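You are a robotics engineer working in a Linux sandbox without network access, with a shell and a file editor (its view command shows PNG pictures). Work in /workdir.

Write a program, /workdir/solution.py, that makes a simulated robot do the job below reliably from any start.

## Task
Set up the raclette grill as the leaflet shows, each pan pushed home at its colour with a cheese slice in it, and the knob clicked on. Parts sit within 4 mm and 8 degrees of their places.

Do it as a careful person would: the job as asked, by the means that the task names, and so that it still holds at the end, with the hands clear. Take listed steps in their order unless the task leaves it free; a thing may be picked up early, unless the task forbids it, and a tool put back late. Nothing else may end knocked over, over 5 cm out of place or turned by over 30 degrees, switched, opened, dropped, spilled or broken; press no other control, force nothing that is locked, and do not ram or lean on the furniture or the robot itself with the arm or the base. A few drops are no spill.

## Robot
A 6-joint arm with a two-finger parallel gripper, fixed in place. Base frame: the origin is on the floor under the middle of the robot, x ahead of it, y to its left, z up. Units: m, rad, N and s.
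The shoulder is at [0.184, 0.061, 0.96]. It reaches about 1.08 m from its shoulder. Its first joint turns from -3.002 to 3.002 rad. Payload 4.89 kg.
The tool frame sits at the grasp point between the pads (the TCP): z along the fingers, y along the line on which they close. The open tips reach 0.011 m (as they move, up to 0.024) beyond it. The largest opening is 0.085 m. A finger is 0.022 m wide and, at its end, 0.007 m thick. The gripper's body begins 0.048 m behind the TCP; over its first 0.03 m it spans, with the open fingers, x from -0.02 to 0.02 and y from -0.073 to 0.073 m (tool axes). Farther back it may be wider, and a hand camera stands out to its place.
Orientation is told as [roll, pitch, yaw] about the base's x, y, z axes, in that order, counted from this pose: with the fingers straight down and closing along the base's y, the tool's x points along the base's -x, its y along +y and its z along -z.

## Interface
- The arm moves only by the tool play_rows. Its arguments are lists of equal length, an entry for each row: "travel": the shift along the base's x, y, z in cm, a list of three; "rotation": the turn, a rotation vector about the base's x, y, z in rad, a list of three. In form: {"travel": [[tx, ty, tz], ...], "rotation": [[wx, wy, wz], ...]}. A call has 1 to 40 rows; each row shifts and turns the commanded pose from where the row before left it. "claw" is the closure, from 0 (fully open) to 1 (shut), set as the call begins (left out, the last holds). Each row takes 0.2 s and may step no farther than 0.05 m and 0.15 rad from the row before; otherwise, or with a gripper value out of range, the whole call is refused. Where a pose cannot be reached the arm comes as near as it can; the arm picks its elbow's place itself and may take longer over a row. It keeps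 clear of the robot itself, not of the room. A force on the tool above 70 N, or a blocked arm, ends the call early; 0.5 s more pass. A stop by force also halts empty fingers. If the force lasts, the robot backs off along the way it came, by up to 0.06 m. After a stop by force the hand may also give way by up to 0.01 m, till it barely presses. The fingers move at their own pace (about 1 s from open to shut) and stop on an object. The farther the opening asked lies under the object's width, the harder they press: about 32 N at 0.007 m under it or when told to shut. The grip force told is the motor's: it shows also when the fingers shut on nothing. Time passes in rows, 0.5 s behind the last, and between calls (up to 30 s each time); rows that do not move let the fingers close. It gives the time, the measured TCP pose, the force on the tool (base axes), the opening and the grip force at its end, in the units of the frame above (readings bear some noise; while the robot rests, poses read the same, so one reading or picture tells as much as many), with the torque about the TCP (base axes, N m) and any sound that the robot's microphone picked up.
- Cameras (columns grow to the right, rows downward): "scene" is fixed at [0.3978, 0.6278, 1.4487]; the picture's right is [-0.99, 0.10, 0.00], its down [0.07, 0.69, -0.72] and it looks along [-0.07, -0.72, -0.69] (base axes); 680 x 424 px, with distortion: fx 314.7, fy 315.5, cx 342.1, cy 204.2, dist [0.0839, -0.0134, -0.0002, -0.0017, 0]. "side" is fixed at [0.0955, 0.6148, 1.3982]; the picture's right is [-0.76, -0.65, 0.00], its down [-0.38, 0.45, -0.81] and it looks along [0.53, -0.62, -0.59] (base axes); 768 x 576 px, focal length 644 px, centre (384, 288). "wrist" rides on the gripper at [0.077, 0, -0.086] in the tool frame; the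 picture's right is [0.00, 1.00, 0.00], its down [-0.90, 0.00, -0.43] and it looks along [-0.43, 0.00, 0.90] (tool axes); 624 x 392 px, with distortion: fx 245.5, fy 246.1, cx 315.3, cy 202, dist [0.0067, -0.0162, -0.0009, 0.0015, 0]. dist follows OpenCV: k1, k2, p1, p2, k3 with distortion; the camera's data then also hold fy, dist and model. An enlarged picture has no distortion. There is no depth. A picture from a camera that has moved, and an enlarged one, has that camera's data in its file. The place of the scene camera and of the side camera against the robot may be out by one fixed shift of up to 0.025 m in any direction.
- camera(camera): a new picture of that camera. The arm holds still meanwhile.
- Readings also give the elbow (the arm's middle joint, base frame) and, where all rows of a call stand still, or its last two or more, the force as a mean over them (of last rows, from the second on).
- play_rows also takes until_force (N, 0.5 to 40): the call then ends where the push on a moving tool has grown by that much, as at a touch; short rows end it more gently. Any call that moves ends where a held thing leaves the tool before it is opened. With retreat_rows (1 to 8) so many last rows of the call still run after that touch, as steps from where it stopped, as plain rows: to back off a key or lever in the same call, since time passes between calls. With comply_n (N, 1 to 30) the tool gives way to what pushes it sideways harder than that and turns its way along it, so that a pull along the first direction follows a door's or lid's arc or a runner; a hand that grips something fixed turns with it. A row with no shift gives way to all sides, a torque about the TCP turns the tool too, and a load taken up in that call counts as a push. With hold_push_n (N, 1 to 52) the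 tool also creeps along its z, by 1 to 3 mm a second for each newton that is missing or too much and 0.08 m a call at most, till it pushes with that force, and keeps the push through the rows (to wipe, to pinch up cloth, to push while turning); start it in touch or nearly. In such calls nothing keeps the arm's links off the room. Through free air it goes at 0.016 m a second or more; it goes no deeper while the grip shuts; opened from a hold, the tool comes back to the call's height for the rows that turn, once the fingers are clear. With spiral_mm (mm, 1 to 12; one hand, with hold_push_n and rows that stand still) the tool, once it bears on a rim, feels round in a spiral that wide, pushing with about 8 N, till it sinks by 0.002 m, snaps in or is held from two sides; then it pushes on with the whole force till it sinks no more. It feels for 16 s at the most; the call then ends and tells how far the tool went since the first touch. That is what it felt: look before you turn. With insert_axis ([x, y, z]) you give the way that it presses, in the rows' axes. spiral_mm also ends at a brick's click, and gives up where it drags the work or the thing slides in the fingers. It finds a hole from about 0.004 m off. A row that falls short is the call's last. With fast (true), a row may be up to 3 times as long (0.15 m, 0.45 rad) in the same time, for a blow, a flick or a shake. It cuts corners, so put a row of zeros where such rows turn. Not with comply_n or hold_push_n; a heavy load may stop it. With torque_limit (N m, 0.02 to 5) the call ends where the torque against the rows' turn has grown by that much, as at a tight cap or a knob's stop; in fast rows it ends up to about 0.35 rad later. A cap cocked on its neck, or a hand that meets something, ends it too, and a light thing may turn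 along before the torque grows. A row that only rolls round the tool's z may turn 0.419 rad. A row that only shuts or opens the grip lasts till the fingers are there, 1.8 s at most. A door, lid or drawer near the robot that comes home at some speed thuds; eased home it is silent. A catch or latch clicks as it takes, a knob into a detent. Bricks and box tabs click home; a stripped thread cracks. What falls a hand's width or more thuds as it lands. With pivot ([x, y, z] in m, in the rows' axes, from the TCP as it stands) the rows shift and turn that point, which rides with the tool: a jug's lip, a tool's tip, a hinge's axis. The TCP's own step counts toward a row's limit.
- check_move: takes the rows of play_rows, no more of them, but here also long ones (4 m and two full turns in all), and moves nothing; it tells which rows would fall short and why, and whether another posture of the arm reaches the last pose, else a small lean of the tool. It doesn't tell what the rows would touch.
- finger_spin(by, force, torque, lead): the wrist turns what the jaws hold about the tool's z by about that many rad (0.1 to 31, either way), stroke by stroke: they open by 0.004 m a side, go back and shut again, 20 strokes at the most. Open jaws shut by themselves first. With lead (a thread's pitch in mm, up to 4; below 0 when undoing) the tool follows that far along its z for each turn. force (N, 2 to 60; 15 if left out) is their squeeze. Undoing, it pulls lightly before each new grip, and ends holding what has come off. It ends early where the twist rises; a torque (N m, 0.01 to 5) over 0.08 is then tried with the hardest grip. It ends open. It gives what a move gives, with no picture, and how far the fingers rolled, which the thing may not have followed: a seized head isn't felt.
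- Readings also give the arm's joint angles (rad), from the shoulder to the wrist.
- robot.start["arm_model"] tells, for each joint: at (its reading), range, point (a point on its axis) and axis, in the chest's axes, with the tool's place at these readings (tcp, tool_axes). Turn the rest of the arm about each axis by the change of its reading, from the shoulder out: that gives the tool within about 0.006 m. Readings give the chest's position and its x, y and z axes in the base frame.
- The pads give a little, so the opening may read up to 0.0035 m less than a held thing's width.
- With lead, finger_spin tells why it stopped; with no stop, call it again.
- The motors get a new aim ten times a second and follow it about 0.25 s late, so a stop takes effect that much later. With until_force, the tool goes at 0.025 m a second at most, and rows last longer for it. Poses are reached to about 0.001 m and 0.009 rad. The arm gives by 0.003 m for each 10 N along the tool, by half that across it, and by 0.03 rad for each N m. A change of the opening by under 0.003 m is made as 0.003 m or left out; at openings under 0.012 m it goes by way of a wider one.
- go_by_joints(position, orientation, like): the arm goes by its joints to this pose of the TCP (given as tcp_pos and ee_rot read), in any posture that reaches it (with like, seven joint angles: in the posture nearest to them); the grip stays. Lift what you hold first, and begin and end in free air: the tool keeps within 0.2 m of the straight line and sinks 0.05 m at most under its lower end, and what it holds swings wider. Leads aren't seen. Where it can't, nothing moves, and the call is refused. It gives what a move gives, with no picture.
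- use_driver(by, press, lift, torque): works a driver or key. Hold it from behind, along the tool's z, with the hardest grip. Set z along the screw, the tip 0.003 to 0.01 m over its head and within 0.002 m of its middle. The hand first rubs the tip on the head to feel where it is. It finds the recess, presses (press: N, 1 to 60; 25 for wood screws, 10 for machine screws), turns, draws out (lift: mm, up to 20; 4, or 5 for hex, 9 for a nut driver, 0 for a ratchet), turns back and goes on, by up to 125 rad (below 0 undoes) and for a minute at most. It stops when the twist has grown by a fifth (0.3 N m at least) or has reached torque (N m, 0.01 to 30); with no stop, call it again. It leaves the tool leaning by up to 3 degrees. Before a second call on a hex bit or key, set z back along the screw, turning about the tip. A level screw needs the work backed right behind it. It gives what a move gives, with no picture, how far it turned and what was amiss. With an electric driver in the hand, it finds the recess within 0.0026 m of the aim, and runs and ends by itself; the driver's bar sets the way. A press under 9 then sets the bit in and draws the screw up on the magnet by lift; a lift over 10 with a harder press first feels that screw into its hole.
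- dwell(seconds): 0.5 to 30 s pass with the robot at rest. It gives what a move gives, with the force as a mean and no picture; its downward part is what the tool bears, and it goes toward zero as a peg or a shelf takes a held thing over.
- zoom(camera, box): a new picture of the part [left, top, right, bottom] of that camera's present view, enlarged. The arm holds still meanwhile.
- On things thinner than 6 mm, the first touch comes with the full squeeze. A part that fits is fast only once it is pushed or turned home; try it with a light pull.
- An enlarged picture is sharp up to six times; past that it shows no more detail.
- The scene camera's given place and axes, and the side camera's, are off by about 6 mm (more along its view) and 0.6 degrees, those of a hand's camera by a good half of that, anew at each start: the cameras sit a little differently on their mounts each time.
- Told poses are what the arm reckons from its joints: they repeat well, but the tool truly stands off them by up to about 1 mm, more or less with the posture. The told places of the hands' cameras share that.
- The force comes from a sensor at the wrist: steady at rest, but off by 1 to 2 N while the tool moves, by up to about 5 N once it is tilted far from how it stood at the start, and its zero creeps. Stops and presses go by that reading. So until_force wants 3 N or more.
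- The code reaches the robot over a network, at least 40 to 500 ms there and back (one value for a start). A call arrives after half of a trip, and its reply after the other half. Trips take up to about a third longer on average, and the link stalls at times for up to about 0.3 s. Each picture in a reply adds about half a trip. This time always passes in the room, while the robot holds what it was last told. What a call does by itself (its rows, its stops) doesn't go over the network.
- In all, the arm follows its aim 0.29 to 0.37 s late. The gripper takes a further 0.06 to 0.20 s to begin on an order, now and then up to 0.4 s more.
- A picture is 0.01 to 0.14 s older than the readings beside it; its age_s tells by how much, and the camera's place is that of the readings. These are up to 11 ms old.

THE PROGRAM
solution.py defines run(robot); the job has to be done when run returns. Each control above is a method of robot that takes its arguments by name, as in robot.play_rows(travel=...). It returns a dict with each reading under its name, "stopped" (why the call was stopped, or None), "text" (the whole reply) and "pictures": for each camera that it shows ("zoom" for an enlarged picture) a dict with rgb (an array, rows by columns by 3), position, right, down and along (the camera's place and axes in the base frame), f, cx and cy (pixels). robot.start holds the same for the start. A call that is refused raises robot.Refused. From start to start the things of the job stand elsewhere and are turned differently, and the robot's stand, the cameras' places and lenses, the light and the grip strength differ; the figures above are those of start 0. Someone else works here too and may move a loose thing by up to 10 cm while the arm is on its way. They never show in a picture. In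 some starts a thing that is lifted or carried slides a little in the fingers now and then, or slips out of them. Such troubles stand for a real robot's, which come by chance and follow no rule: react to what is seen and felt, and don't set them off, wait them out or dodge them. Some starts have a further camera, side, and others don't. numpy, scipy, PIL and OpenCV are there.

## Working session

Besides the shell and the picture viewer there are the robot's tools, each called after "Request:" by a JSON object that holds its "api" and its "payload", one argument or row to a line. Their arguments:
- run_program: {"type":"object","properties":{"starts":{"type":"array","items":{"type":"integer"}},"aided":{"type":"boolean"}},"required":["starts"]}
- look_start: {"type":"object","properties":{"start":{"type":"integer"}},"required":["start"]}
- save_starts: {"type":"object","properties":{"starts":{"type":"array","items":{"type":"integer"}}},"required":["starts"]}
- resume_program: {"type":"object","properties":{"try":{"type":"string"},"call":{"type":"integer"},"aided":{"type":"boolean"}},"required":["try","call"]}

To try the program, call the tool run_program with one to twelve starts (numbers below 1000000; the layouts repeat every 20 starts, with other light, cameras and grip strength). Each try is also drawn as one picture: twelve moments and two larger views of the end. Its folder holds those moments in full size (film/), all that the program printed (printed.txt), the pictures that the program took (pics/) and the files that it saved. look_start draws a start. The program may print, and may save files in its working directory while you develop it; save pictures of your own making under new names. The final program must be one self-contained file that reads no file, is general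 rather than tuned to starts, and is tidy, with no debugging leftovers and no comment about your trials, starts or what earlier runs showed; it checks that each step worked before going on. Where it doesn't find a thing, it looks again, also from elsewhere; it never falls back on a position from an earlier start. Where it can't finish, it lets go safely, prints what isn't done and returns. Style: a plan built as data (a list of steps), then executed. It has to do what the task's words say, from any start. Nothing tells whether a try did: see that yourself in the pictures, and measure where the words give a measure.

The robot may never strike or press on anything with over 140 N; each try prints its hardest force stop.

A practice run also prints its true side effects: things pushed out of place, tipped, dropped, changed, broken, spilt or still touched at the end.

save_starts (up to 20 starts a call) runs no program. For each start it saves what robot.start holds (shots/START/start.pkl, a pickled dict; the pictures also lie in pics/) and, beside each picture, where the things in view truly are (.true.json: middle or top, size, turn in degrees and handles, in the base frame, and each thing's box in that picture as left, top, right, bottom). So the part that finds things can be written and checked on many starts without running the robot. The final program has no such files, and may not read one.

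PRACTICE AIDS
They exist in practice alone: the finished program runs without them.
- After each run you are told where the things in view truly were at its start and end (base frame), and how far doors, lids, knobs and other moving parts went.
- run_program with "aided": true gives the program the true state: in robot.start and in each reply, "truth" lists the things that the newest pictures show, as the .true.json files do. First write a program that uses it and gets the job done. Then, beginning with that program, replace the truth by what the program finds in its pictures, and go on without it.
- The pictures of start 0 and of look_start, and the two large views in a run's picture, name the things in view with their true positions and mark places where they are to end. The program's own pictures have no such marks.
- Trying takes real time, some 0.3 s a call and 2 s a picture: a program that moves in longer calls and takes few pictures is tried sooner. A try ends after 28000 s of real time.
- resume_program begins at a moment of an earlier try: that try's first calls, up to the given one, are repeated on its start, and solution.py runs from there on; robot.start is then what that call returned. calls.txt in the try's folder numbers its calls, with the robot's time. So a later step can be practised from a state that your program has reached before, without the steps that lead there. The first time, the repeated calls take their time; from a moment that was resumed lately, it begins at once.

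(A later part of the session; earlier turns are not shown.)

View /workdir/v/side_all.png

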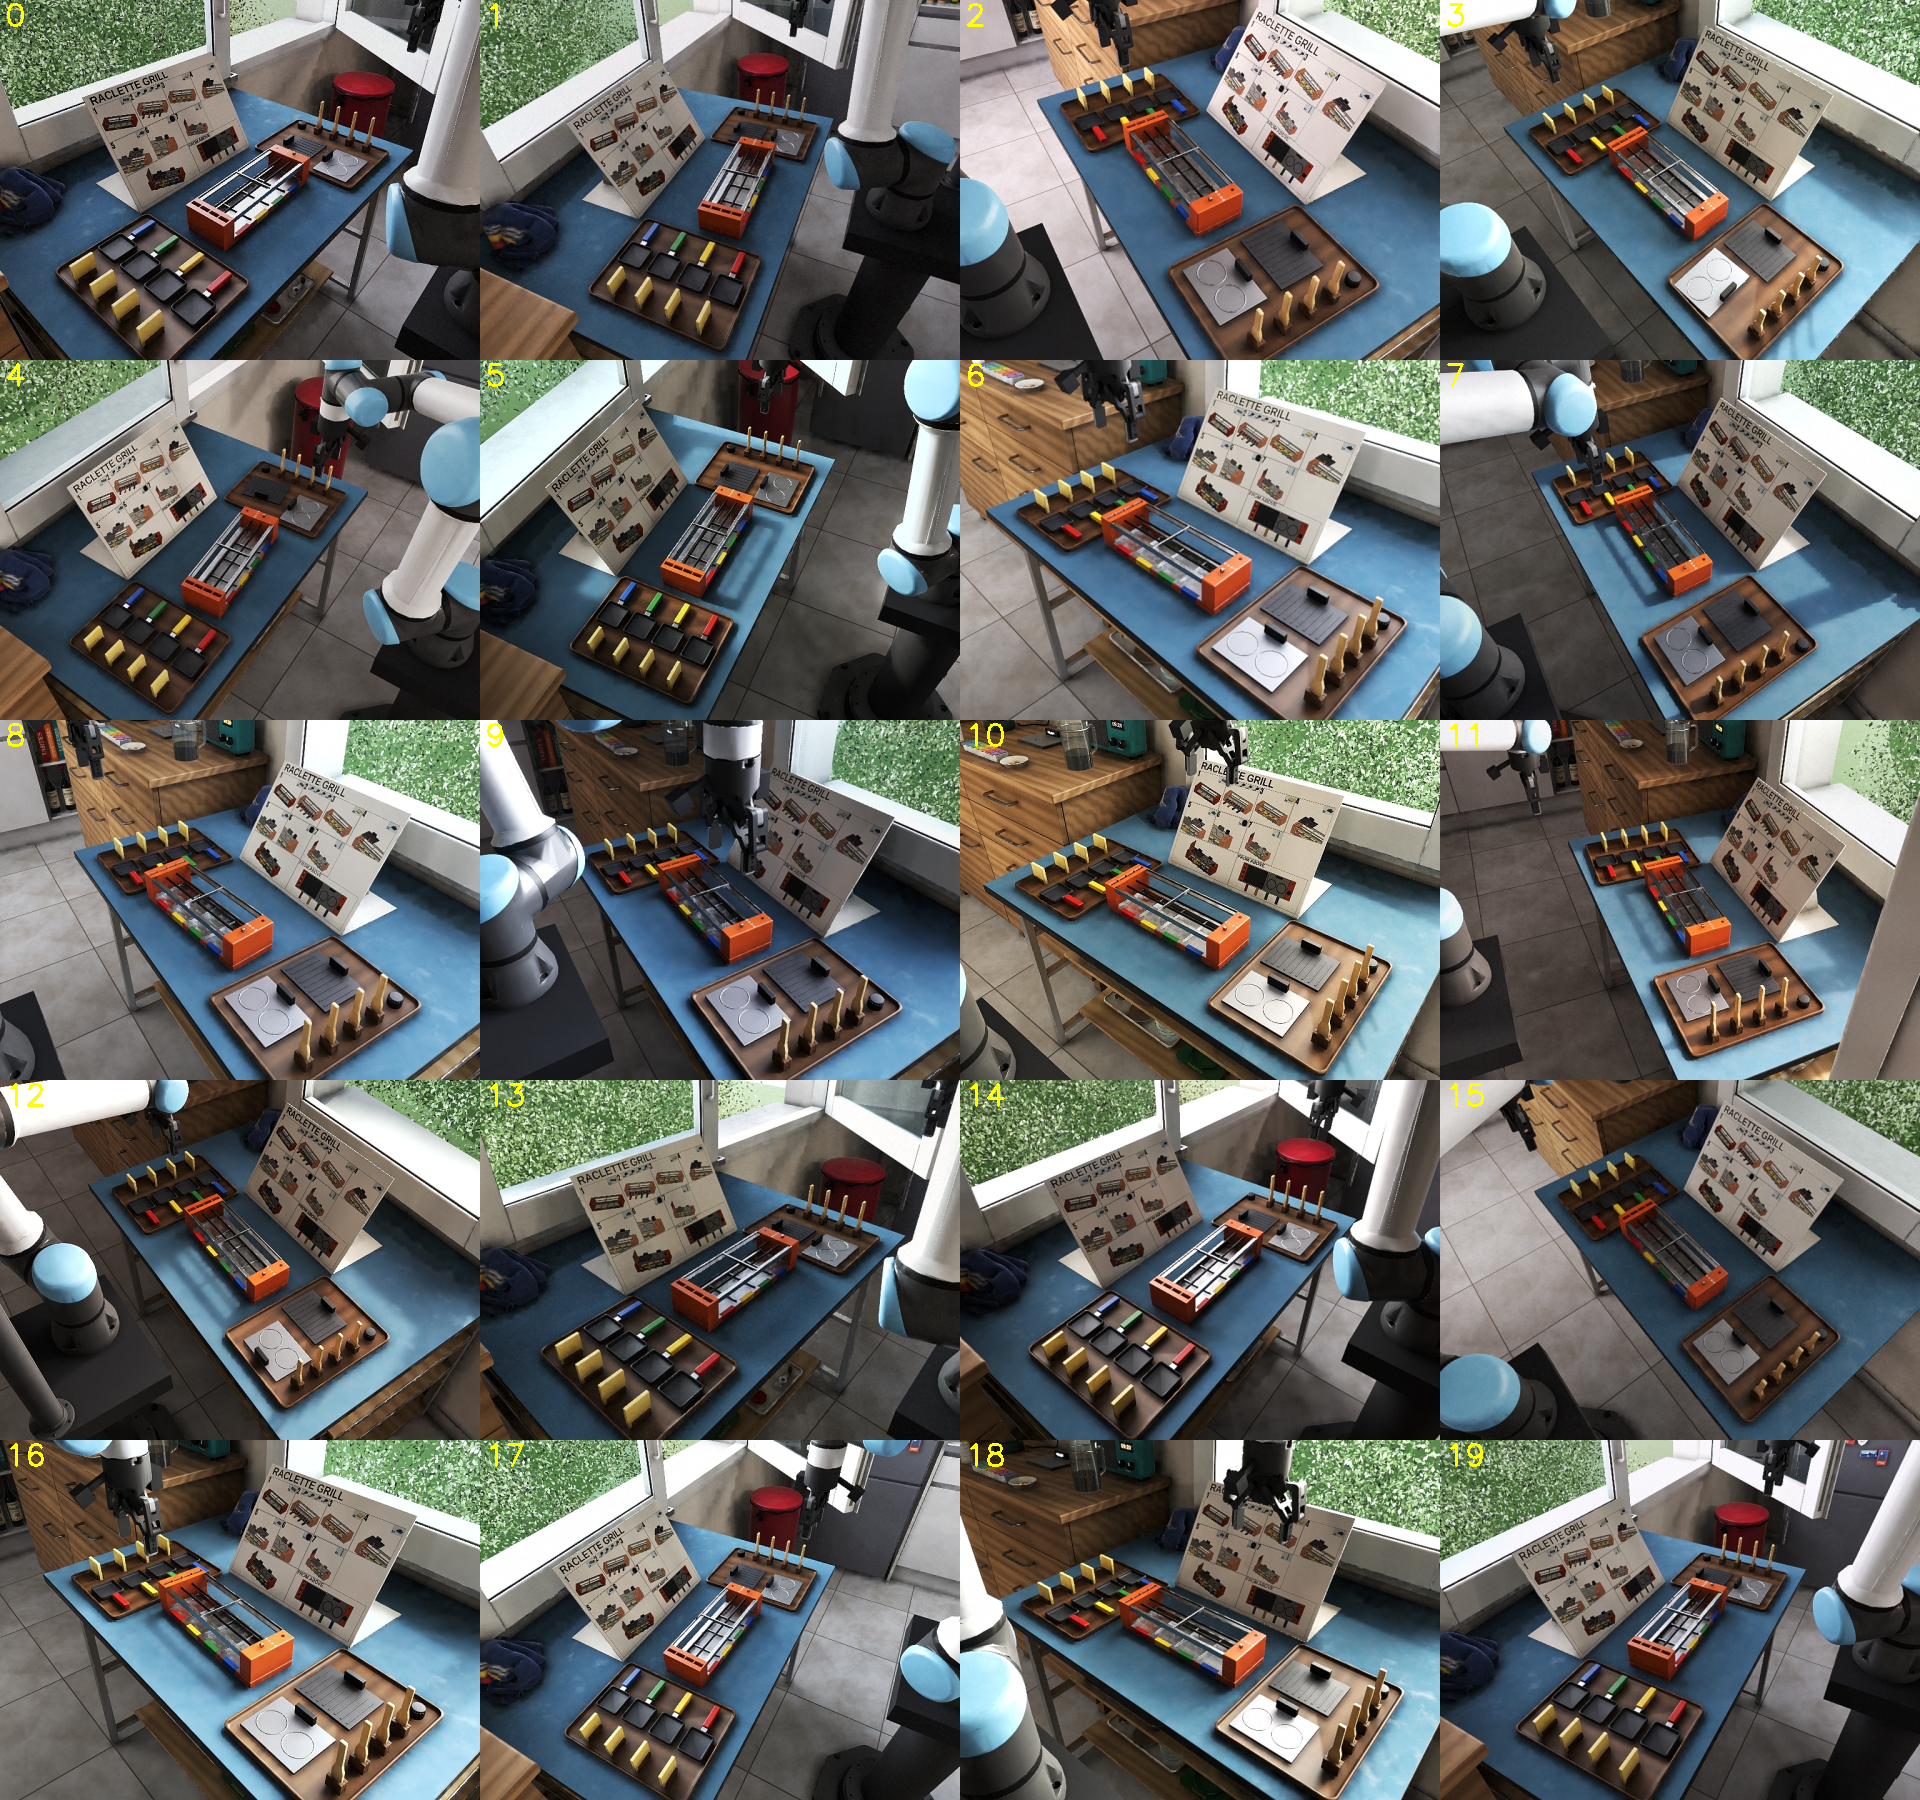

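View /workdir/v/scene_all.png

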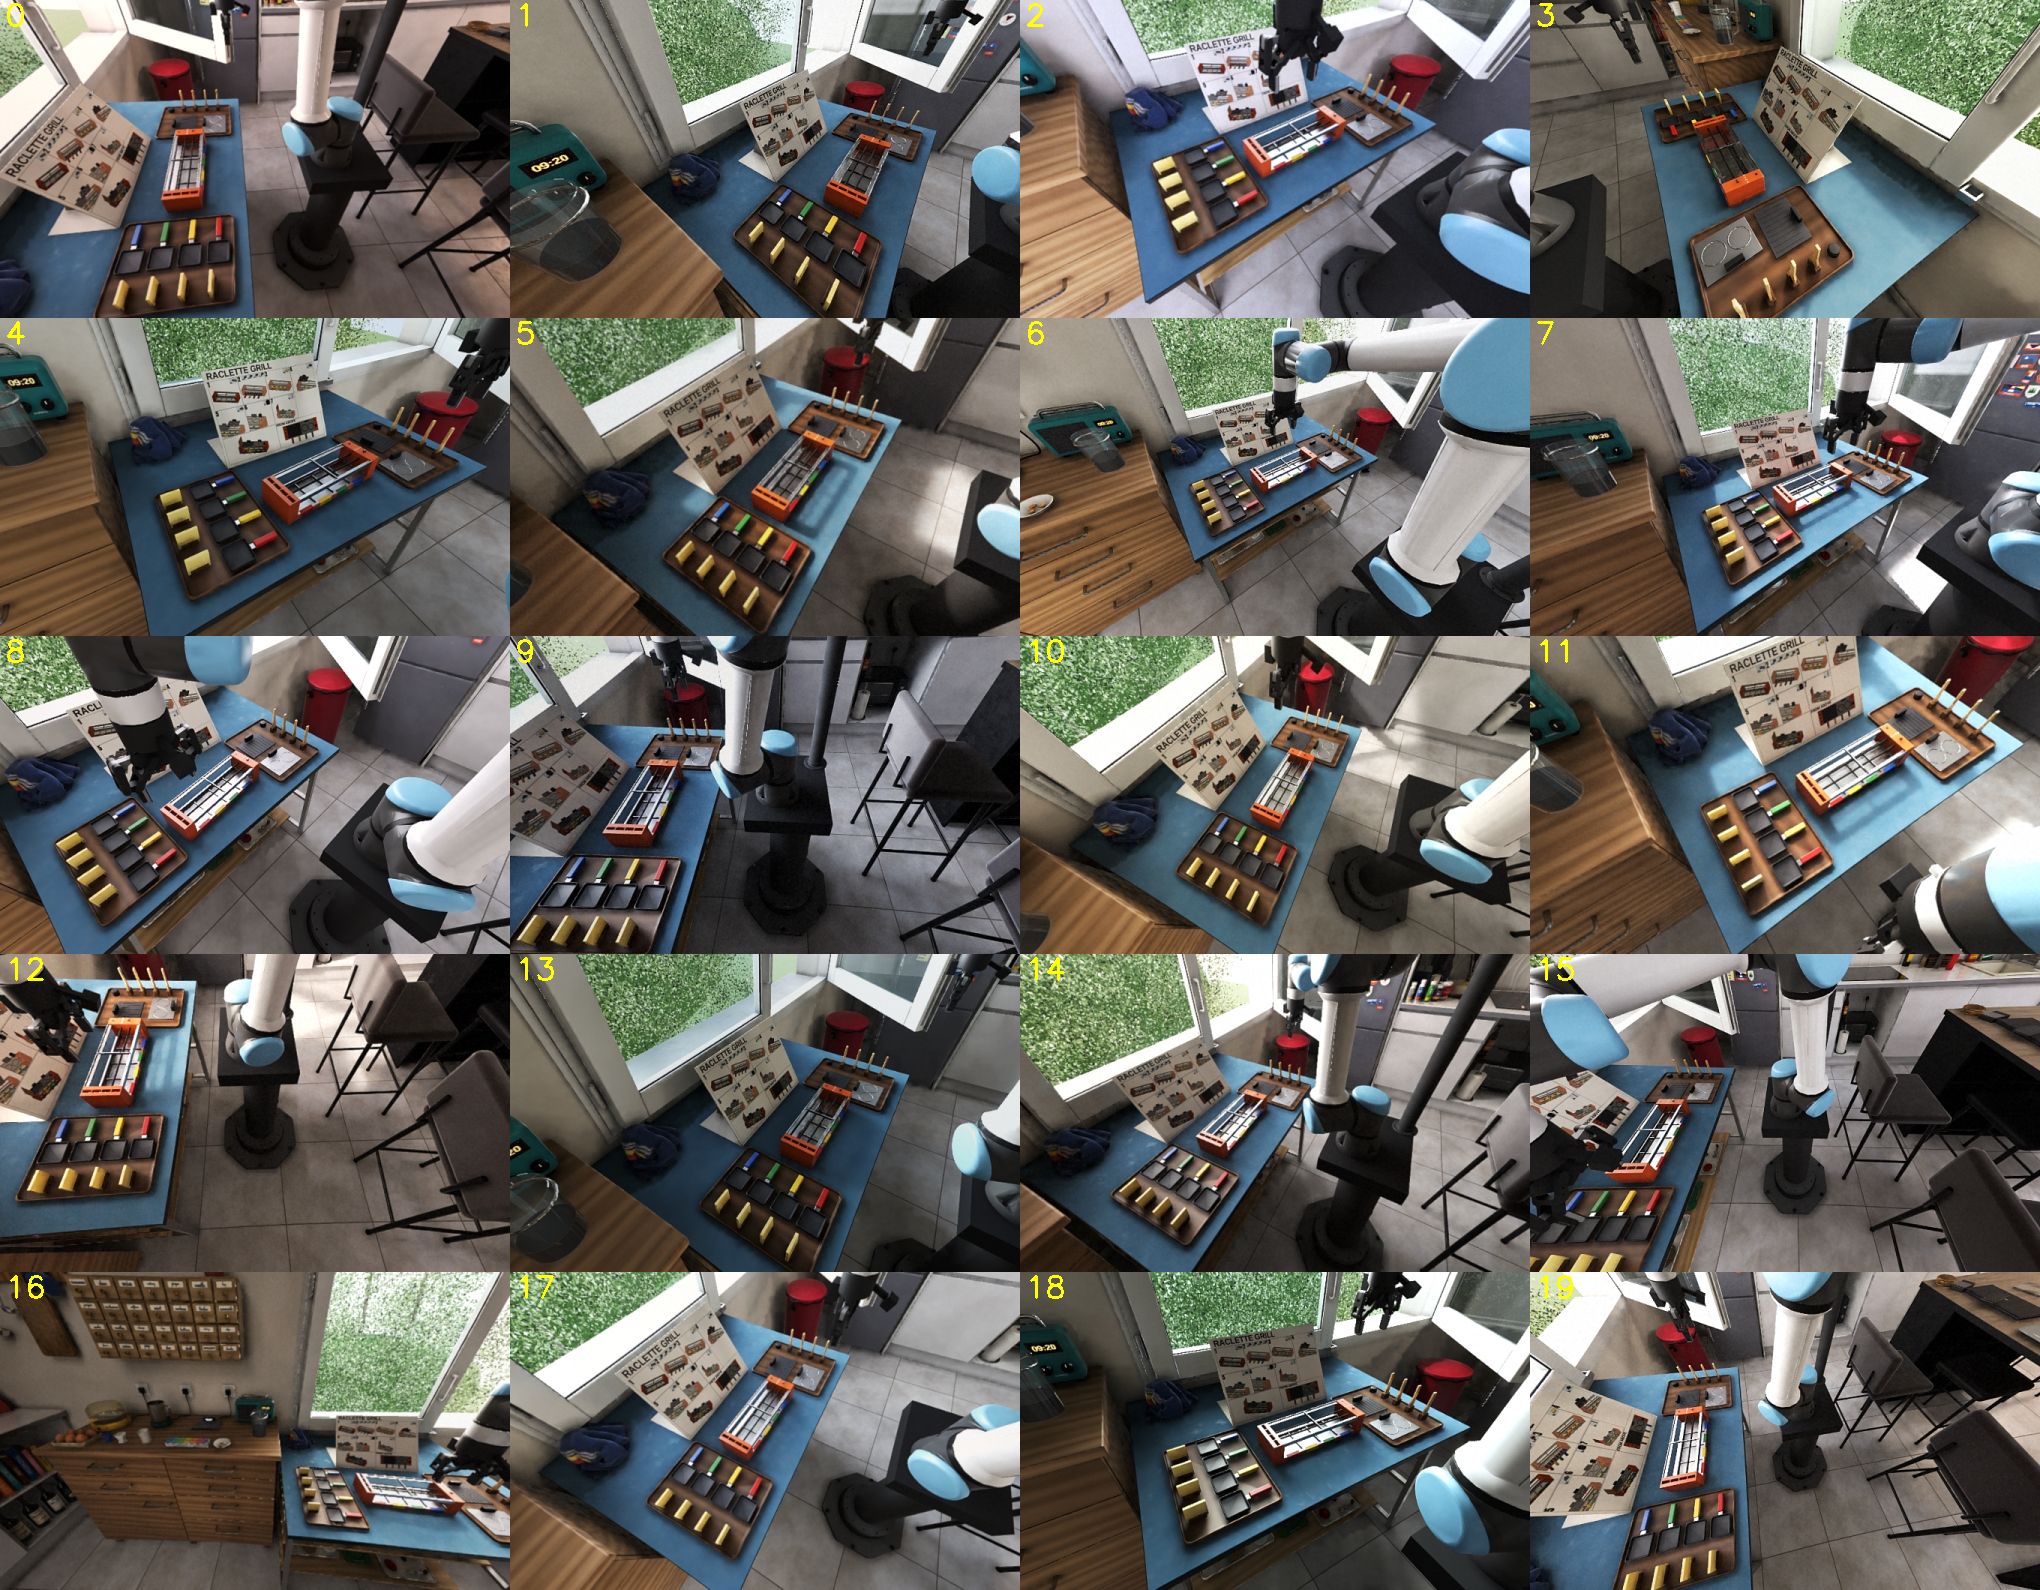

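```bash
cd /workdir; cat > tools_view.py <<'EOF'
import pickle, json, numpy as np, cv2
for s in range(20):
    d=pickle.load(open(f'shots/{s}/start.pkl','rb'))
    t={}
    for c in d['pictures']:
        for th in json.load(open(f'shots/{s}/pics/000_{c}.true.json'))['things']:
            t[(th['name'],tuple(th['centre']))]=th
    o=[]
    seen=set()
    for k in sorted(t):
        th=t[k]
        n=th['name']
        if n in seen or n[:4] in('gree','yell'): continue
        seen.add(n)
        o.append(f"{n.replace('raclette ','')[:4]} {th['centre'][0]:.3f},{th['centre'][1]:.3f},{th['yaw']:.0f}")
    print(s,len(t),'z',t[k]['foot_top_z'][0],' | '.join(o))
EOF
python3 tools_view.py
```

```text
0 16 z 0.746 blue 0.716,0.275,0 | chee 0.494,-0.423,-90 | heat 0.723,-0.420,-90 | panc 0.511,-0.300,-90 | gril 0.597,-0.009,-89 | slic 0.493,0.397,-90 | red  0.479,0.275,0 | ribb 0.648,-0.300,-90
1 16 z 0.746 blue 0.616,0.325,0 | chee 0.394,-0.373,-90 | heat 0.623,-0.370,-90 | panc 0.411,-0.250,-90 | gril 0.468,0.044,-88 | slic 0.393,0.447,-90 | red  0.379,0.325,0 | ribb 0.548,-0.250,-90
2 16 z 0.746 blue 0.616,0.425,0 | chee 0.394,-0.273,-90 | heat 0.623,-0.270,-90 | panc 0.411,-0.150,-90 | gril 0.481,0.147,-89 | slic 0.393,0.547,-90 | red  0.379,0.425,0 | ribb 0.548,-0.150,-90
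3 16 z 0.746 blue 0.617,0.324,0 | chee 0.393,-0.373,-90 | heat 0.623,-0.370,-90 | panc 0.409,-0.234,-176 | gril 0.503,0.040,-90 | slic 0.393,0.447,-90 | red  0.380,0.325,0 | ribb 0.548,-0.250,-90
4 16 z 0.746 blue 0.766,0.325,0 | chee 0.544,-0.384,-89 | heat 0.773,-0.375,-89 | panc 0.558,-0.261,-89 | gril 0.617,0.047,-85 | slic 0.543,0.447,-90 | red  0.529,0.325,0 | ribb 0.716,-0.288,11
5 16 z 0.746 blue 0.766,0.375,0 | chee 0.544,-0.325,-89 | heat 0.773,-0.320,-89 | panc 0.560,-0.202,-89 | gril 0.647,0.099,-90 | slic 0.543,0.497,-90 | red  0.529,0.375,0 | ribb 0.697,-0.200,-89
6 16 z 0.746 blue 0.817,0.324,0 | chee 0.594,-0.373,-90 | heat 0.823,-0.370,-90 | panc 0.611,-0.250,-90 | gril 0.676,0.043,-89 | slic 0.593,0.447,-90 | red  0.580,0.325,0 | ribb 0.748,-0.250,-90
7 16 z 0.746 blue 0.665,0.462,0 | chee 0.444,-0.241,-88 | heat 0.677,-0.243,-2 | panc 0.456,-0.117,-88 | gril 0.553,0.190,-90 | slic 0.441,0.583,-90 | red  0.428,0.461,0 | ribb 0.593,-0.112,-88
8 16 z 0.746 blue 0.717,0.474,0 | chee 0.494,-0.223,-90 | heat 0.723,-0.220,-90 | panc 0.511,-0.100,-90 | gril 0.551,0.196,-84 | slic 0.493,0.597,-90 | red  0.480,0.475,0 | ribb 0.648,-0.100,-90
9 16 z 0.746 blue 0.617,0.324,0 | chee 0.394,-0.373,-90 | heat 0.623,-0.370,-90 | panc 0.411,-0.250,-90 | gril 0.503,0.040,-90 | slic 0.393,0.447,-90 | red  0.380,0.325,0 | ribb 0.548,-0.250,-90
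10 16 z 0.746 blue 0.716,0.325,0 | chee 0.494,-0.373,-90 | heat 0.723,-0.370,-90 | panc 0.511,-0.250,-90 | gril 0.581,0.044,-91 | slic 0.493,0.447,-90 | red  0.479,0.325,0 | ribb 0.648,-0.250,-90
11 16 z 0.746 blue 0.756,0.368,-3 | chee 0.544,-0.323,-90 | heat 0.773,-0.320,-90 | panc 0.561,-0.200,-90 | gril 0.653,0.090,-90 | slic 0.540,0.502,-93 | red  0.520,0.381,-3 | ribb 0.698,-0.200,-90
12 16 z 0.746 blue 0.616,0.325,0 | chee 0.394,-0.373,-90 | heat 0.623,-0.370,-90 | panc 0.412,-0.276,89 | gril 0.503,0.040,-90 | slic 0.393,0.447,-90 | red  0.379,0.325,0 | ribb 0.548,-0.250,-90
13 16 z 0.746 blue 0.717,0.272,0 | chee 0.494,-0.423,-90 | heat 0.723,-0.420,-90 | panc 0.511,-0.300,-90 | gril 0.603,-0.010,-90 | slic 0.493,0.394,-90 | red  0.480,0.272,0 | ribb 0.648,-0.300,-90
14 16 z 0.746 blue 0.667,0.375,0 | chee 0.431,-0.321,-90 | heat 0.675,-0.322,176 | panc 0.445,-0.198,-89 | gril 0.542,0.092,-89 | slic 0.443,0.497,-90 | red  0.430,0.375,0 | ribb 0.582,-0.197,-90
15 16 z 0.746 blue 0.717,0.424,0 | chee 0.494,-0.273,-90 | heat 0.723,-0.270,-90 | panc 0.511,-0.150,-90 | gril 0.577,0.153,-90 | slic 0.493,0.547,-90 | red  0.480,0.425,0 | ribb 0.648,-0.150,-90
16 16 z 0.746 blue 0.817,0.324,0 | chee 0.594,-0.373,-90 | heat 0.823,-0.370,-90 | panc 0.611,-0.250,-90 | gril 0.696,0.043,-93 | slic 0.593,0.447,-90 | red  0.580,0.325,0 | ribb 0.748,-0.250,-90
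17 16 z 0.746 blue 0.766,0.375,0 | chee 0.544,-0.323,-90 | heat 0.773,-0.320,-90 | panc 0.561,-0.200,-90 | gril 0.645,0.100,-93 | slic 0.543,0.497,-90 | red  0.529,0.375,0 | ribb 0.698,-0.200,-90
18 16 z 0.746 blue 0.666,0.375,0 | chee 0.444,-0.323,-90 | heat 0.673,-0.320,-90 | panc 0.461,-0.200,-90 | gril 0.553,0.090,-90 | slic 0.443,0.497,-90 | red  0.429,0.375,0 | ribb 0.598,-0.200,-90
19 16 z 0.746 blue 0.667,0.374,0 | chee 0.444,-0.323,-90 | heat 0.673,-0.320,-90 | panc 0.461,-0.200,-90 | gril 0.553,0.090,-90 | slic 0.443,0.497,-90 | red  0.430,0.375,0 | ribb 0.598,-0.200,-90
```

```bash
cd /workdir; mkdir -p dev; cat > dev/base.py <<'EOF'
import numpy as np, cv2, pickle
from scipy.spatial.transform import Rotation as Rot
R0=np.diag([-1.,1,-1])
def Rz(a): return Rot.from_euler('z',a).as_matrix()
def Ry(a): return Rot.from_euler('y',a).as_matrix()
def Rx(a): return Rot.from_euler('x',a).as_matrix()
def ori(yaw=0,pitch=0,roll=0): return Rot.from_euler('xyz',[roll,pitch,yaw],degrees=True).as_matrix()@R0
class Arm:
    def __init__(s,robot):
        s.r=robot; s.take(robot.start); s.p=s.mp.copy(); s.R=s.mR.copy(); s.n=0
    def take(s,o):
        s.o=o
        if 'tcp_pos' in o:
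            s.mp=np.array(o['tcp_pos']); s.mR=Rot.from_euler('xyz',o['ee_rot']).as_matrix()@R0
        return o
    def go(s,p=None,R=None,step=0.04,rstep=0.14,**k):
        p=s.p if p is None else np.array(p,float); R=s.R if R is None else R
        d=p-s.p; w=Rot.from_matrix(R@s.R.T).as_rotvec()
        n=max(1,int(np.ceil(max(np.linalg.norm(d)/step,np.linalg.norm(w)/rstep))))
        left=n
        while left:
            m=min(left,40); left-=m
            o=s.take(s.r.play_rows(travel=[list(d/n*100)]*m,rotation=[list(w/n)]*m,**k))
            if o['stopped']: break
        s.p=p; s.R=R
        print('go',np.round(p,4),'->',o['tcp_pos'],o['ee_rot'],o['wrist_force'],o['opening'],o['stopped'],list(o['pictures']))
        if o['stopped']: s.p=s.mp.copy(); s.R=s.mR.copy()
        return o
    def save(s,name,pic):
        pickle.dump(dict(pic=pic,tcp=s.mp,R=s.mR),open(name+'.pkl','wb'))
        cv2.imwrite(name+'.png',pic['rgb'][:,:,::-1])
    def shot(s,name,cam='wrist'):
        o=s.r.camera(camera=cam); s.save(name,o['pictures'][cam]); return o
    def zoom(s,name,box,cam='wrist'):
        o=s.r.zoom(camera=cam,box=box); s.save(name,o['pictures']['zoom']); return o
EOF
cat dev/base.py > solution.py; cat >> solution.py <<'EOF'
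def run(robot):
    a=Arm(robot)
    print(robot.start.get('truth'))
    o=a.go([0.55,0.0,1.08])
    print(o['text']); print(o.keys())
    a.shot('over')
    o=a.go([0.68,0.0,1.05],ori(0,-35))
    o=a.shot('leaf'); print(o['text']); print({k:v for k,v in o['pictures']['wrist'].items() if k!='rgb'})
    o=a.zoom('leafz',[156,98,468,294]); print(o['text']); print({k:v for k,v in o['pictures']['zoom'].items() if k!='rgb'},o['pictures']['zoom']['rgb'].shape)
    for i in range(3):
        for j in range(3):
            a.zoom(f'leaf{i}{j}',[112+j*130,30+i*110,112+j*130+150,30+i*110+130])
EOF
```

```text
(no output)
```

Request:
{"api": "run_program", "payload": {
  "starts": [0],
  "aided": true
}}

```text
start 0: the program ran to its end; ended at 8 s after 14 calls; force stops 0; side effects: none; picture: runs/002_start0/film.png
truly, at the start (base frame, m): raclette grill middle [0.597, -0.009, 0.784], turned -89.0 degrees; red raclette pan middle [0.479, 0.275, 0.755], turned 0.0 degrees; yellow raclette pan middle [0.558, 0.275, 0.755], turned 0.0 degrees; green raclette pan middle [0.637, 0.275, 0.755], turned 0.0 degrees; blue raclette pan middle [0.716, 0.275, 0.755], turned 0.0 degrees; raclette slice middle [0.493, 0.397, 0.771], turned -90.0 degrees; raclette slice middle [0.703, 0.397, 0.771], turned -90.0 degrees; raclette slice middle [0.563, 0.397, 0.771], turned -90.0 degrees; raclette slice middle [0.633, 0.397, 0.771], turned -90.0 degrees; ribbed plate middle [0.648, -0.3, 0.76], turned -90.0 degrees; pancake plate middle [0.511, -0.3, 0.76], turned -90.0 degrees; cheese scraper middle [0.662, -0.423, 0.802], turned -90.0 degrees; cheese scraper middle [0.606, -0.423, 0.802], turned -90.0 degrees; cheese scraper middle [0.55, -0.423, 0.802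], turned -90.0 degrees; cheese scraper middle [0.494, -0.423, 0.802], turned -90.0 degrees; heat knob middle [0.723, -0.42, 0.756], turned -90.0 degrees
truly, at the end (base frame, m): raclette grill middle [0.597, -0.009, 0.784], turned -89.0 degrees; red raclette pan middle [0.479, 0.275, 0.755], turned 0.0 degrees; yellow raclette pan middle [0.558, 0.275, 0.755], turned 0.0 degrees; green raclette pan middle [0.637, 0.275, 0.755], turned 0.0 degrees; blue raclette pan middle [0.716, 0.275, 0.755], turned 0.0 degrees; raclette slice middle [0.493, 0.397, 0.771], turned -90.0 degrees; raclette slice middle [0.703, 0.397, 0.771], turned -90.0 degrees; raclette slice middle [0.563, 0.397, 0.771], turned -90.0 degrees; raclette slice middle [0.633, 0.397, 0.771], turned -90.0 degrees; ribbed plate middle [0.648, -0.3, 0.76], turned -90.0 degrees; pancake plate middle [0.511, -0.3, 0.76], turned -90.0 degrees; cheese scraper middle [0.662, -0.423, 0.802], turned -90.0 degrees; cheese scraper middle [0.606, -0.423, 0.802], turned -90.0 degrees; cheese scraper middle [0.55, -0.423, 0.802], turned -90.0 degrees; cheese scraper middle [0.494, -0.423, 0.802], turned -90.0 degrees; heat knob middle [0.723, -0.42, 0.756], turned -90.0 degrees
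e': [0.134, 0.104, 0.028], 'yaw': -90.0, 'tilt': 0, 'foot_top_z': [0.746, 0.774]}, {'name': 'pancake plate', 'centre': [0.511, -0.3, 0.76], 'size': [0.134, 0.104, 0.028], 'yaw': -90.0, 'tilt': 0, 'foot_top_z': [0.746, 0.774]}, {'name': 'cheese scraper', 'centre': [0.662, -0.423, 0.802], 'size': [0.02, 0.007, 0.112], 'yaw': -90.0, 'tilt': 1, 'foot_top_z': [0.746, 0.858]}, {'name': 'cheese scraper', 'centre': [0.606, -0.423, 0.802], 'size': [0.02, 0.007, 0.112], 'yaw': -90.0, 'tilt': 1, 'foot_top_z': [0.746, 0.858]}, {'name': 'cheese scraper', 'centre': [0.55, -0.423, 0.802], 'size': [0.02, 0.007, 0.112], 'yaw': -90.0, 'tilt': 1, 'foot_top_z': [0.746, 0.858]}, {'name': 'cheese scraper', 'centre': [0.494, -0.423, 0.802], 'size': [0.02, 0.007, 0.112], 'yaw': -90.0, 'tilt': 1, 'foot_top_z': [0.746, 0.858]}, {'name': 'heat knob', 'centre': [0.723, -0.42, 0.756], 'size': [0.028, 0.028, 0.02], 'yaw': -90.0, 'tilt': 0, 'foot_top_z': [0.746, 0.766]}]
go [0.55 0.   1.08] -> [0.551, 0.0013, 1.0797] [-0.004, 0.002, 0.0] [-0.1, -0.4, -0.4] 0.0853 None []
time: 3.2
tcp_pos: [0.551, 0.0013, 1.0797]
ee_rot: [-0.004, 0.002, 0.0]
wrist_force: [-0.1, -0.4, -0.4]
ft_torque: [0.06, -0.04, 0.0]
opening: 0.0853
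gripper_force: 0.1
joint angles: [-0.272, -0.033, 0.0, 1.766, 1.731, 1.574, -0.272]
elbow: [0.0481, 0.0111, 1.385]
joints allow a turn about the tool's z of: [3.316, -2.793]
chest position: [0.0001, -0.0001, 0.9601]
chest axes: [[1.0, 0.0001, 0.0], [-0.0001, 1.0, 0.0], [0.0, 0.0, 1.0]]
dict_keys(['stopped', 'text', 'time', 'tcp_pos', 'ee_rot', 'wrist_force', 'ft_torque', 'opening', 'gripper_force', 'joint angles', 'elbow', "joints allow a turn about the tool's z of", 'chest position', 'chest axes', 'truth', 'pictures'])
go [0.68 0.   1.05] -> [0.6801, 0.001, 1.0495] [0.004, -0.606, -0.002] [-1.3, 0.9, -1.0] 0.0853 None []
taken
{'position': array([5.6780e-01, 6.0000e-04, 1.0764e+00]), 'right': array([-0.001 ,  1.    ,  0.0013]), 'down': array([ 4.958e-01, -7.000e-04,  8.685e-01]), 'along': array([ 0.8685,  0.0014, -0.4958]), 'f': 245.5, 'cx': 315.3, 'cy': 202.0, 'fy': 246.1, 'dist': array([ 0.0067, -0.0162, -0.0009,  0.0015,  0.    ]), 'model': 'radial', 'age_s': 0.123}
1.98 times; it has an f, cx and cy of its own
{'position': array([5.6780e-01, 6.0000e-04, 1.0763e+00]), 'right': array([-8.0e-04,  1.0e+00,  1.5e-03]), 'down': array([ 0.495 , -0.0009,  0.8689]), 'along': array([ 0.8689,  0.0015, -0.495 ]), 'f': 486.1, 'cx': 319.5, 'cy': 205.6, 'age_s': 0.12} (388, 624, 3)
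```

```bash
cd /workdir; ls -R runs/002_start0 | head -70; cat runs/002_start0/calls.txt | cut -c1-200
```

```text
runs/002_start0:
calls.txt
film
film.png
leaf.pkl
leaf.png
leaf00.pkl
leaf00.png
leaf01.pkl
leaf01.png
leaf02.pkl
leaf02.png
leaf10.pkl
leaf10.png
leaf11.pkl
leaf11.png
leaf12.pkl
leaf12.png
leaf20.pkl
leaf20.png
leaf21.pkl
leaf21.png
leaf22.pkl
leaf22.png
leafz.pkl
leafz.png
over.pkl
over.png
pics
printed.txt
solution.py

runs/002_start0/film:
00_0s.png
01_0s.png
02_0s.png
03_5s.png
04_5s.png
05_5s.png
06_5s.png
07_5s.png
08_5s.png
09_8s.png
10_8s.png
11_8s.png

runs/002_start0/pics:
000_scene.json
000_scene.png
000_side.json
000_side.png
000_wrist.json
000_wrist.png
002_wrist.json
002_wrist.png
005_wrist.json
005_wrist.png
006_zoom.json
006_zoom.png
007_zoom.json
007_zoom.png
008_zoom.json
008_zoom.png
009_zoom.json
009_zoom.png
010_zoom.json
010_zoom.png
011_zoom.json
011_zoom.png
012_zoom.json
1 3.2 s play_rows
2 3.3 s camera
3 5.2 s play_rows
4 5.3 s camera
5 5.5 s zoom
6 5.8 s zoom
7 6.0 s zoom
8 6.3 s zoom
9 6.5 s zoom
10 6.8 s zoom
11 7.2 s zoom
12 7.4 s zoom
13 7.7 s zoom
14 7.9 s zoom
```

View /workdir/runs/002_start0/leaf.png

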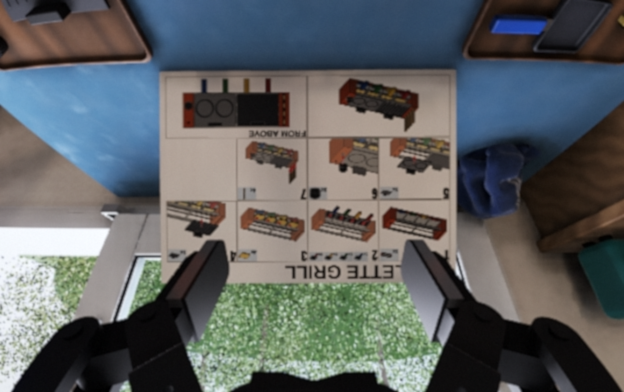

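View /workdir/runs/002_start0/film.png

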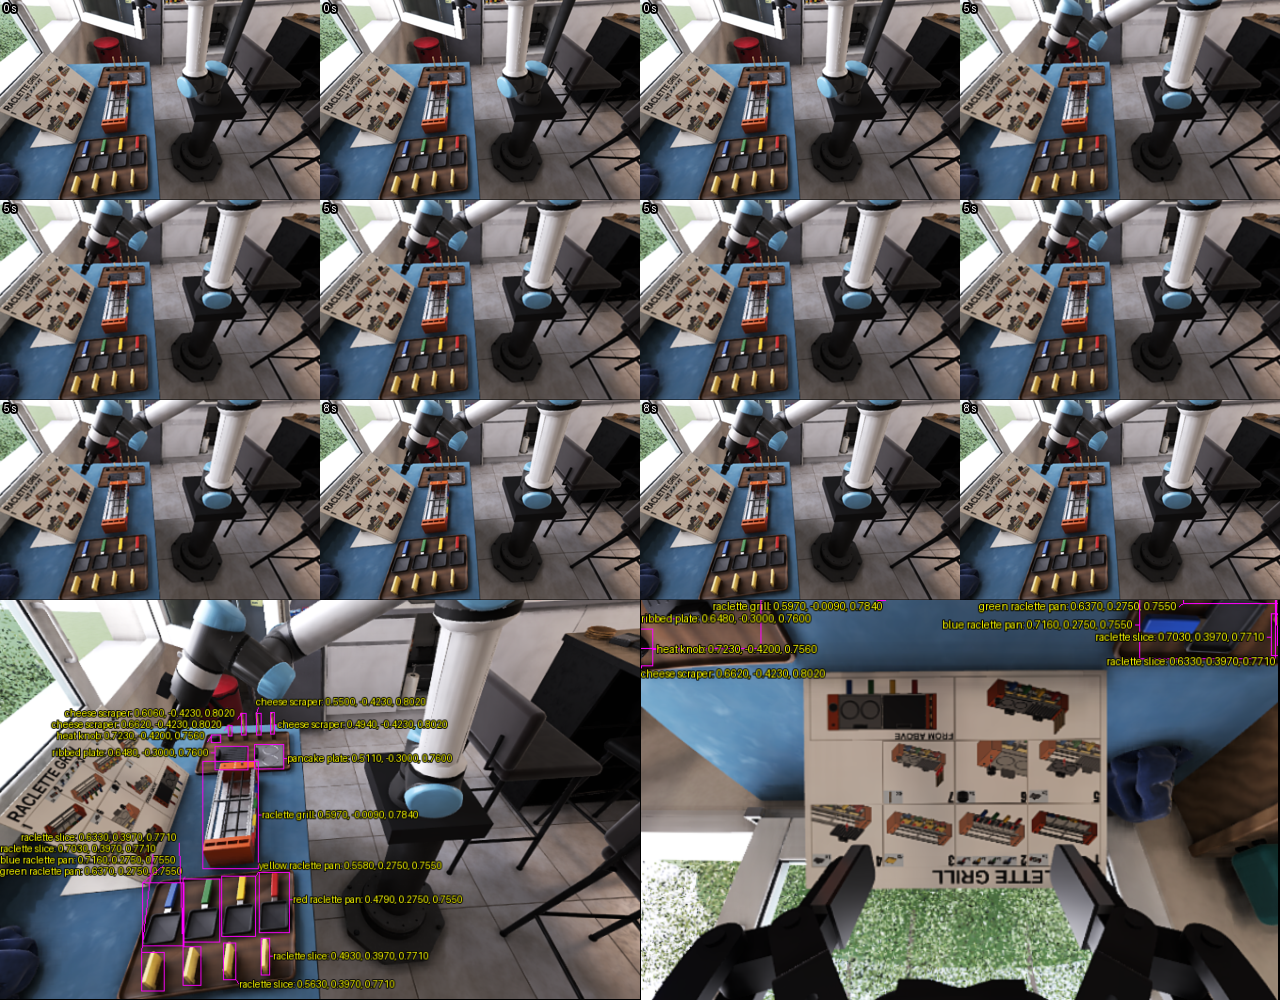

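View /workdir/runs/002_start0/leafz.png

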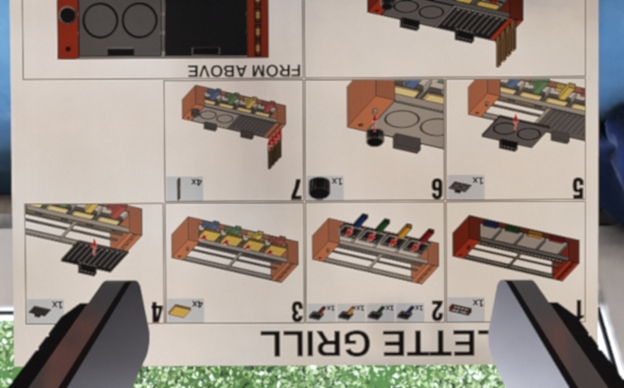

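```bash
cd /workdir; cat dev/base.py > solution.py; cat >> solution.py <<'EOF'
def run(robot):
    a=Arm(robot)
    o=a.go([0.55,0.0,1.08])
    o=a.go([0.68,0.0,1.05],ori(0,-35))
    cx=[415,344,273,202]
    for i,x in enumerate(cx):
        a.zoom(f'step{i+5}',[x-52,168-36,x+52,168+36])
    a.zoom('fin',[305,66,460,140]); a.zoom('above',[160,66,315,140])
    o=a.go([0.68,0.0,1.05],ori(0,-50))
    a.shot('leaf')
    pic=a.r.camera(camera='wrist')['pictures']['wrist']
    for i,x in enumerate([415,344,273,202]):
        a.zoom(f'step{i+1}',[x-52,168-36,x+52,168+36])
    o=a.go([0.62,0.0,0.98],ori(0,0)); a.shot('grill')
    for i,y in enumerate([-0.15,-0.05,0.05,0.15]):
        a.go([0.62,y,0.89],ori(0,0)); a.shot(f'grill{i}')
    a.go([0.45,0.0,0.92],ori(0,-30))
    a.go([0.47,0.0,0.84],ori(0,-35)); a.shot('front')
    a.zoom('frontz0',[100,60,320,260]);a.zoom('frontz1',[300,60,520,260])
    a.go([0.5,0.0,0.95],ori(0,0))
    a.go([0.62,0.32,0.92],ori(0,0)); a.shot('pans')
    a.go([0.62,0.32,0.98],ori(0,0))
    a.go([0.62,-0.33,0.98],ori(0,0)); a.shot('plates')
EOF
```

```text
(no output)
```

Request:
{"api": "run_program", "payload": {
  "starts": [0]
}}

```text
start 0: the program ran to its end; ended at 33 s after 36 calls; force stops 0; side effects: none; picture: runs/003_start0/film.png
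truly, at the start (base frame, m): raclette grill middle [0.597, -0.009, 0.784], turned -89.0 degrees; red raclette pan middle [0.479, 0.275, 0.755], turned 0.0 degrees; yellow raclette pan middle [0.558, 0.275, 0.755], turned 0.0 degrees; green raclette pan middle [0.637, 0.275, 0.755], turned 0.0 degrees; blue raclette pan middle [0.716, 0.275, 0.755], turned 0.0 degrees; raclette slice middle [0.493, 0.397, 0.771], turned -90.0 degrees; raclette slice middle [0.703, 0.397, 0.771], turned -90.0 degrees; raclette slice middle [0.563, 0.397, 0.771], turned -90.0 degrees; raclette slice middle [0.633, 0.397, 0.771], turned -90.0 degrees; ribbed plate middle [0.648, -0.3, 0.76], turned -90.0 degrees; pancake plate middle [0.511, -0.3, 0.76], turned -90.0 degrees; cheese scraper middle [0.662, -0.423, 0.802], turned -90.0 degrees; cheese scraper middle [0.606, -0.423, 0.802], turned -90.0 degrees; cheese scraper middle [0.55, -0.423, 0.802], turned -90.0 degrees; cheese scraper middle [0.494, -0.423, 0.802], turned -90.0 degrees; heat knob middle [0.723, -0.42, 0.756], turned -90.0 degrees
truly, at the end (base frame, m): raclette grill middle [0.597, -0.009, 0.784], turned -89.0 degrees; red raclette pan middle [0.479, 0.275, 0.755], turned 0.0 degrees; yellow raclette pan middle [0.558, 0.275, 0.755], turned 0.0 degrees; green raclette pan middle [0.637, 0.275, 0.755], turned 0.0 degrees; blue raclette pan middle [0.716, 0.275, 0.755], turned 0.0 degrees; raclette slice middle [0.493, 0.397, 0.771], turned -90.0 degrees; raclette slice middle [0.703, 0.397, 0.771], turned -90.0 degrees; raclette slice middle [0.563, 0.397, 0.771], turned -90.0 degrees; raclette slice middle [0.633, 0.397, 0.771], turned -90.0 degrees; ribbed plate middle [0.648, -0.3, 0.76], turned -90.0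 degrees; pancake plate middle [0.511, -0.3, 0.76], turned -90.0 degrees; cheese scraper middle [0.662, -0.423, 0.802], turned -90.0 degrees; cheese scraper middle [0.606, -0.423, 0.802], turned -90.0 degrees; cheese scraper middle [0.55, -0.423, 0.802], turned -90.0 degrees; cheese scraper middle [0.494, -0.423, 0.802], turned -90.0 degrees; heat knob middle [0.723, -0.42, 0.756], turned -90.0 degrees
go [0.55 0.   1.08] -> [0.5507, 0.001, 1.0794] [-0.002, 0.0, 0.0] [-0.2, -0.1, 0.2] 0.0853 None []
go [0.68 0.   1.05] -> [0.6803, 0.0011, 1.05] [0.003, -0.606, -0.002] [-1.1, 1.1, -1.5] 0.0853 None []
go [0.68 0.   1.05] -> [0.6808, 0.0006, 1.0497] [0.0, -0.872, -0.002] [-1.5, 0.2, -1.1] 0.0853 None []
go [0.62 0.   0.98] -> [0.6195, 0.0007, 0.9795] [-0.002, 0.0, -0.002] [-0.3, -0.1, 0.2] 0.0853 None []
go [ 0.62 -0.15  0.89] -> [0.6196, -0.1492, 0.8892] [0.002, 0.0, -0.001] [-0.4, 0.6, -0.7] 0.0853 None []
go [ 0.62 -0.05  0.89] -> [0.6201, -0.0497, 0.8893] [-0.003, 0.0, -0.002] [0.0, 0.0, -0.3] 0.0853 None []
go [0.62 0.05 0.89] -> [0.62, 0.0509, 0.8893] [-0.003, 0.0, -0.002] [-0.2, 0.1, -1.0] 0.0853 None []
go [0.62 0.15 0.89] -> [0.6201, 0.1508, 0.8894] [-0.003, 0.0, -0.002] [-0.7, 0.2, -0.2] 0.0853 None []
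go [0.45 0.   0.92] -> [0.4505, 0.0005, 0.919] [0.002, -0.525, 0.0] [-1.5, 1.1, -0.9] 0.0853 None []
go [0.47 0.   0.84] -> [0.4705, 0.0005, 0.8396] [-0.004, -0.609, 0.002] [-1.2, 0.9, -1.1] 0.0853 None []
go [0.5  0.   0.95] -> [0.5008, 0.0005, 0.9499] [-0.002, -0.004, -0.002] [0.0, 0.1, -0.6] 0.0853 None []
go [0.62 0.32 0.92] -> [0.6205, 0.321, 0.9196] [-0.003, -0.002, -0.002] [-0.1, 0.6, -0.4] 0.0853 None []
go [0.62 0.32 0.98] -> [0.6199, 0.3208, 0.9801] [0.0, -0.004, -0.002] [0.3, 0.0, -0.2] 0.0853 None []
go [ 0.62 -0.33  0.98] -> [0.6199, -0.3289, 0.9794] [0.004, -0.004, -0.001] [-0.3, 0.3, -0.2] 0.0853 None []
```

```bash
cd /workdir; cat > dev/mont.py <<'EOF'
import sys,cv2,numpy as np
def mont(files,out,cols=2,rot=False,w=624,h=420,gain=1.0):
    ims=[]
    for f in files:
        i=cv2.imread(f) if isinstance(f,str) else f
        if rot: i=i[::-1,::-1]
        s=min(w/i.shape[1],h/i.shape[0]); i=cv2.resize(i,None,fx=s,fy=s,interpolation=cv2.INTER_CUBIC if s>1 else cv2.INTER_AREA)
        if gain!=1: i=(255*(i/255.)**(1/gain)).astype(np.uint8)
        c=np.zeros((h,w,3),np.uint8); c[:i.shape[0],:i.shape[1]]=i[:h,:w]
        if isinstance(f,str): cv2.putText(c,f.split('/')[-1][:-4],(3,14),0,0.5,(0,255,255),1)
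        ims.append(c)
    while len(ims)%cols: ims.append(np.zeros((h,w,3),np.uint8))
    cv2.imwrite(out,np.vstack([np.hstack(ims[i:i+cols]) for i in range(0,len(ims),cols)]))
if __name__=='__main__':
    import argparse
    p=argparse.ArgumentParser(); p.add_argument('out'); p.add_argument('f',nargs='+'); p.add_argument('-c',type=int,default=2); p.add_argument('-r',action='store_true'); p.add_argument('-W',type=int,default=624); p.add_argument('-H',type=int,default=392); p.add_argument('-g',type=float,default=1.0)
    a=p.parse_args(); mont(a.f,a.out,a.c,a.r,a.W,a.H,a.g)
EOF
R=runs/003_start0; python3 dev/mont.py v/m.png $R/step[1-7].png $R/fin.png $R/above.png -c 3 -r -H 420 -g 1.3;  python3 dev/mont.py v/m2.png $R/grill*.png $R/front*.png $R/pans.png $R/plates.png -c 3 -r -g 1.3
```

```text
(no output)
```

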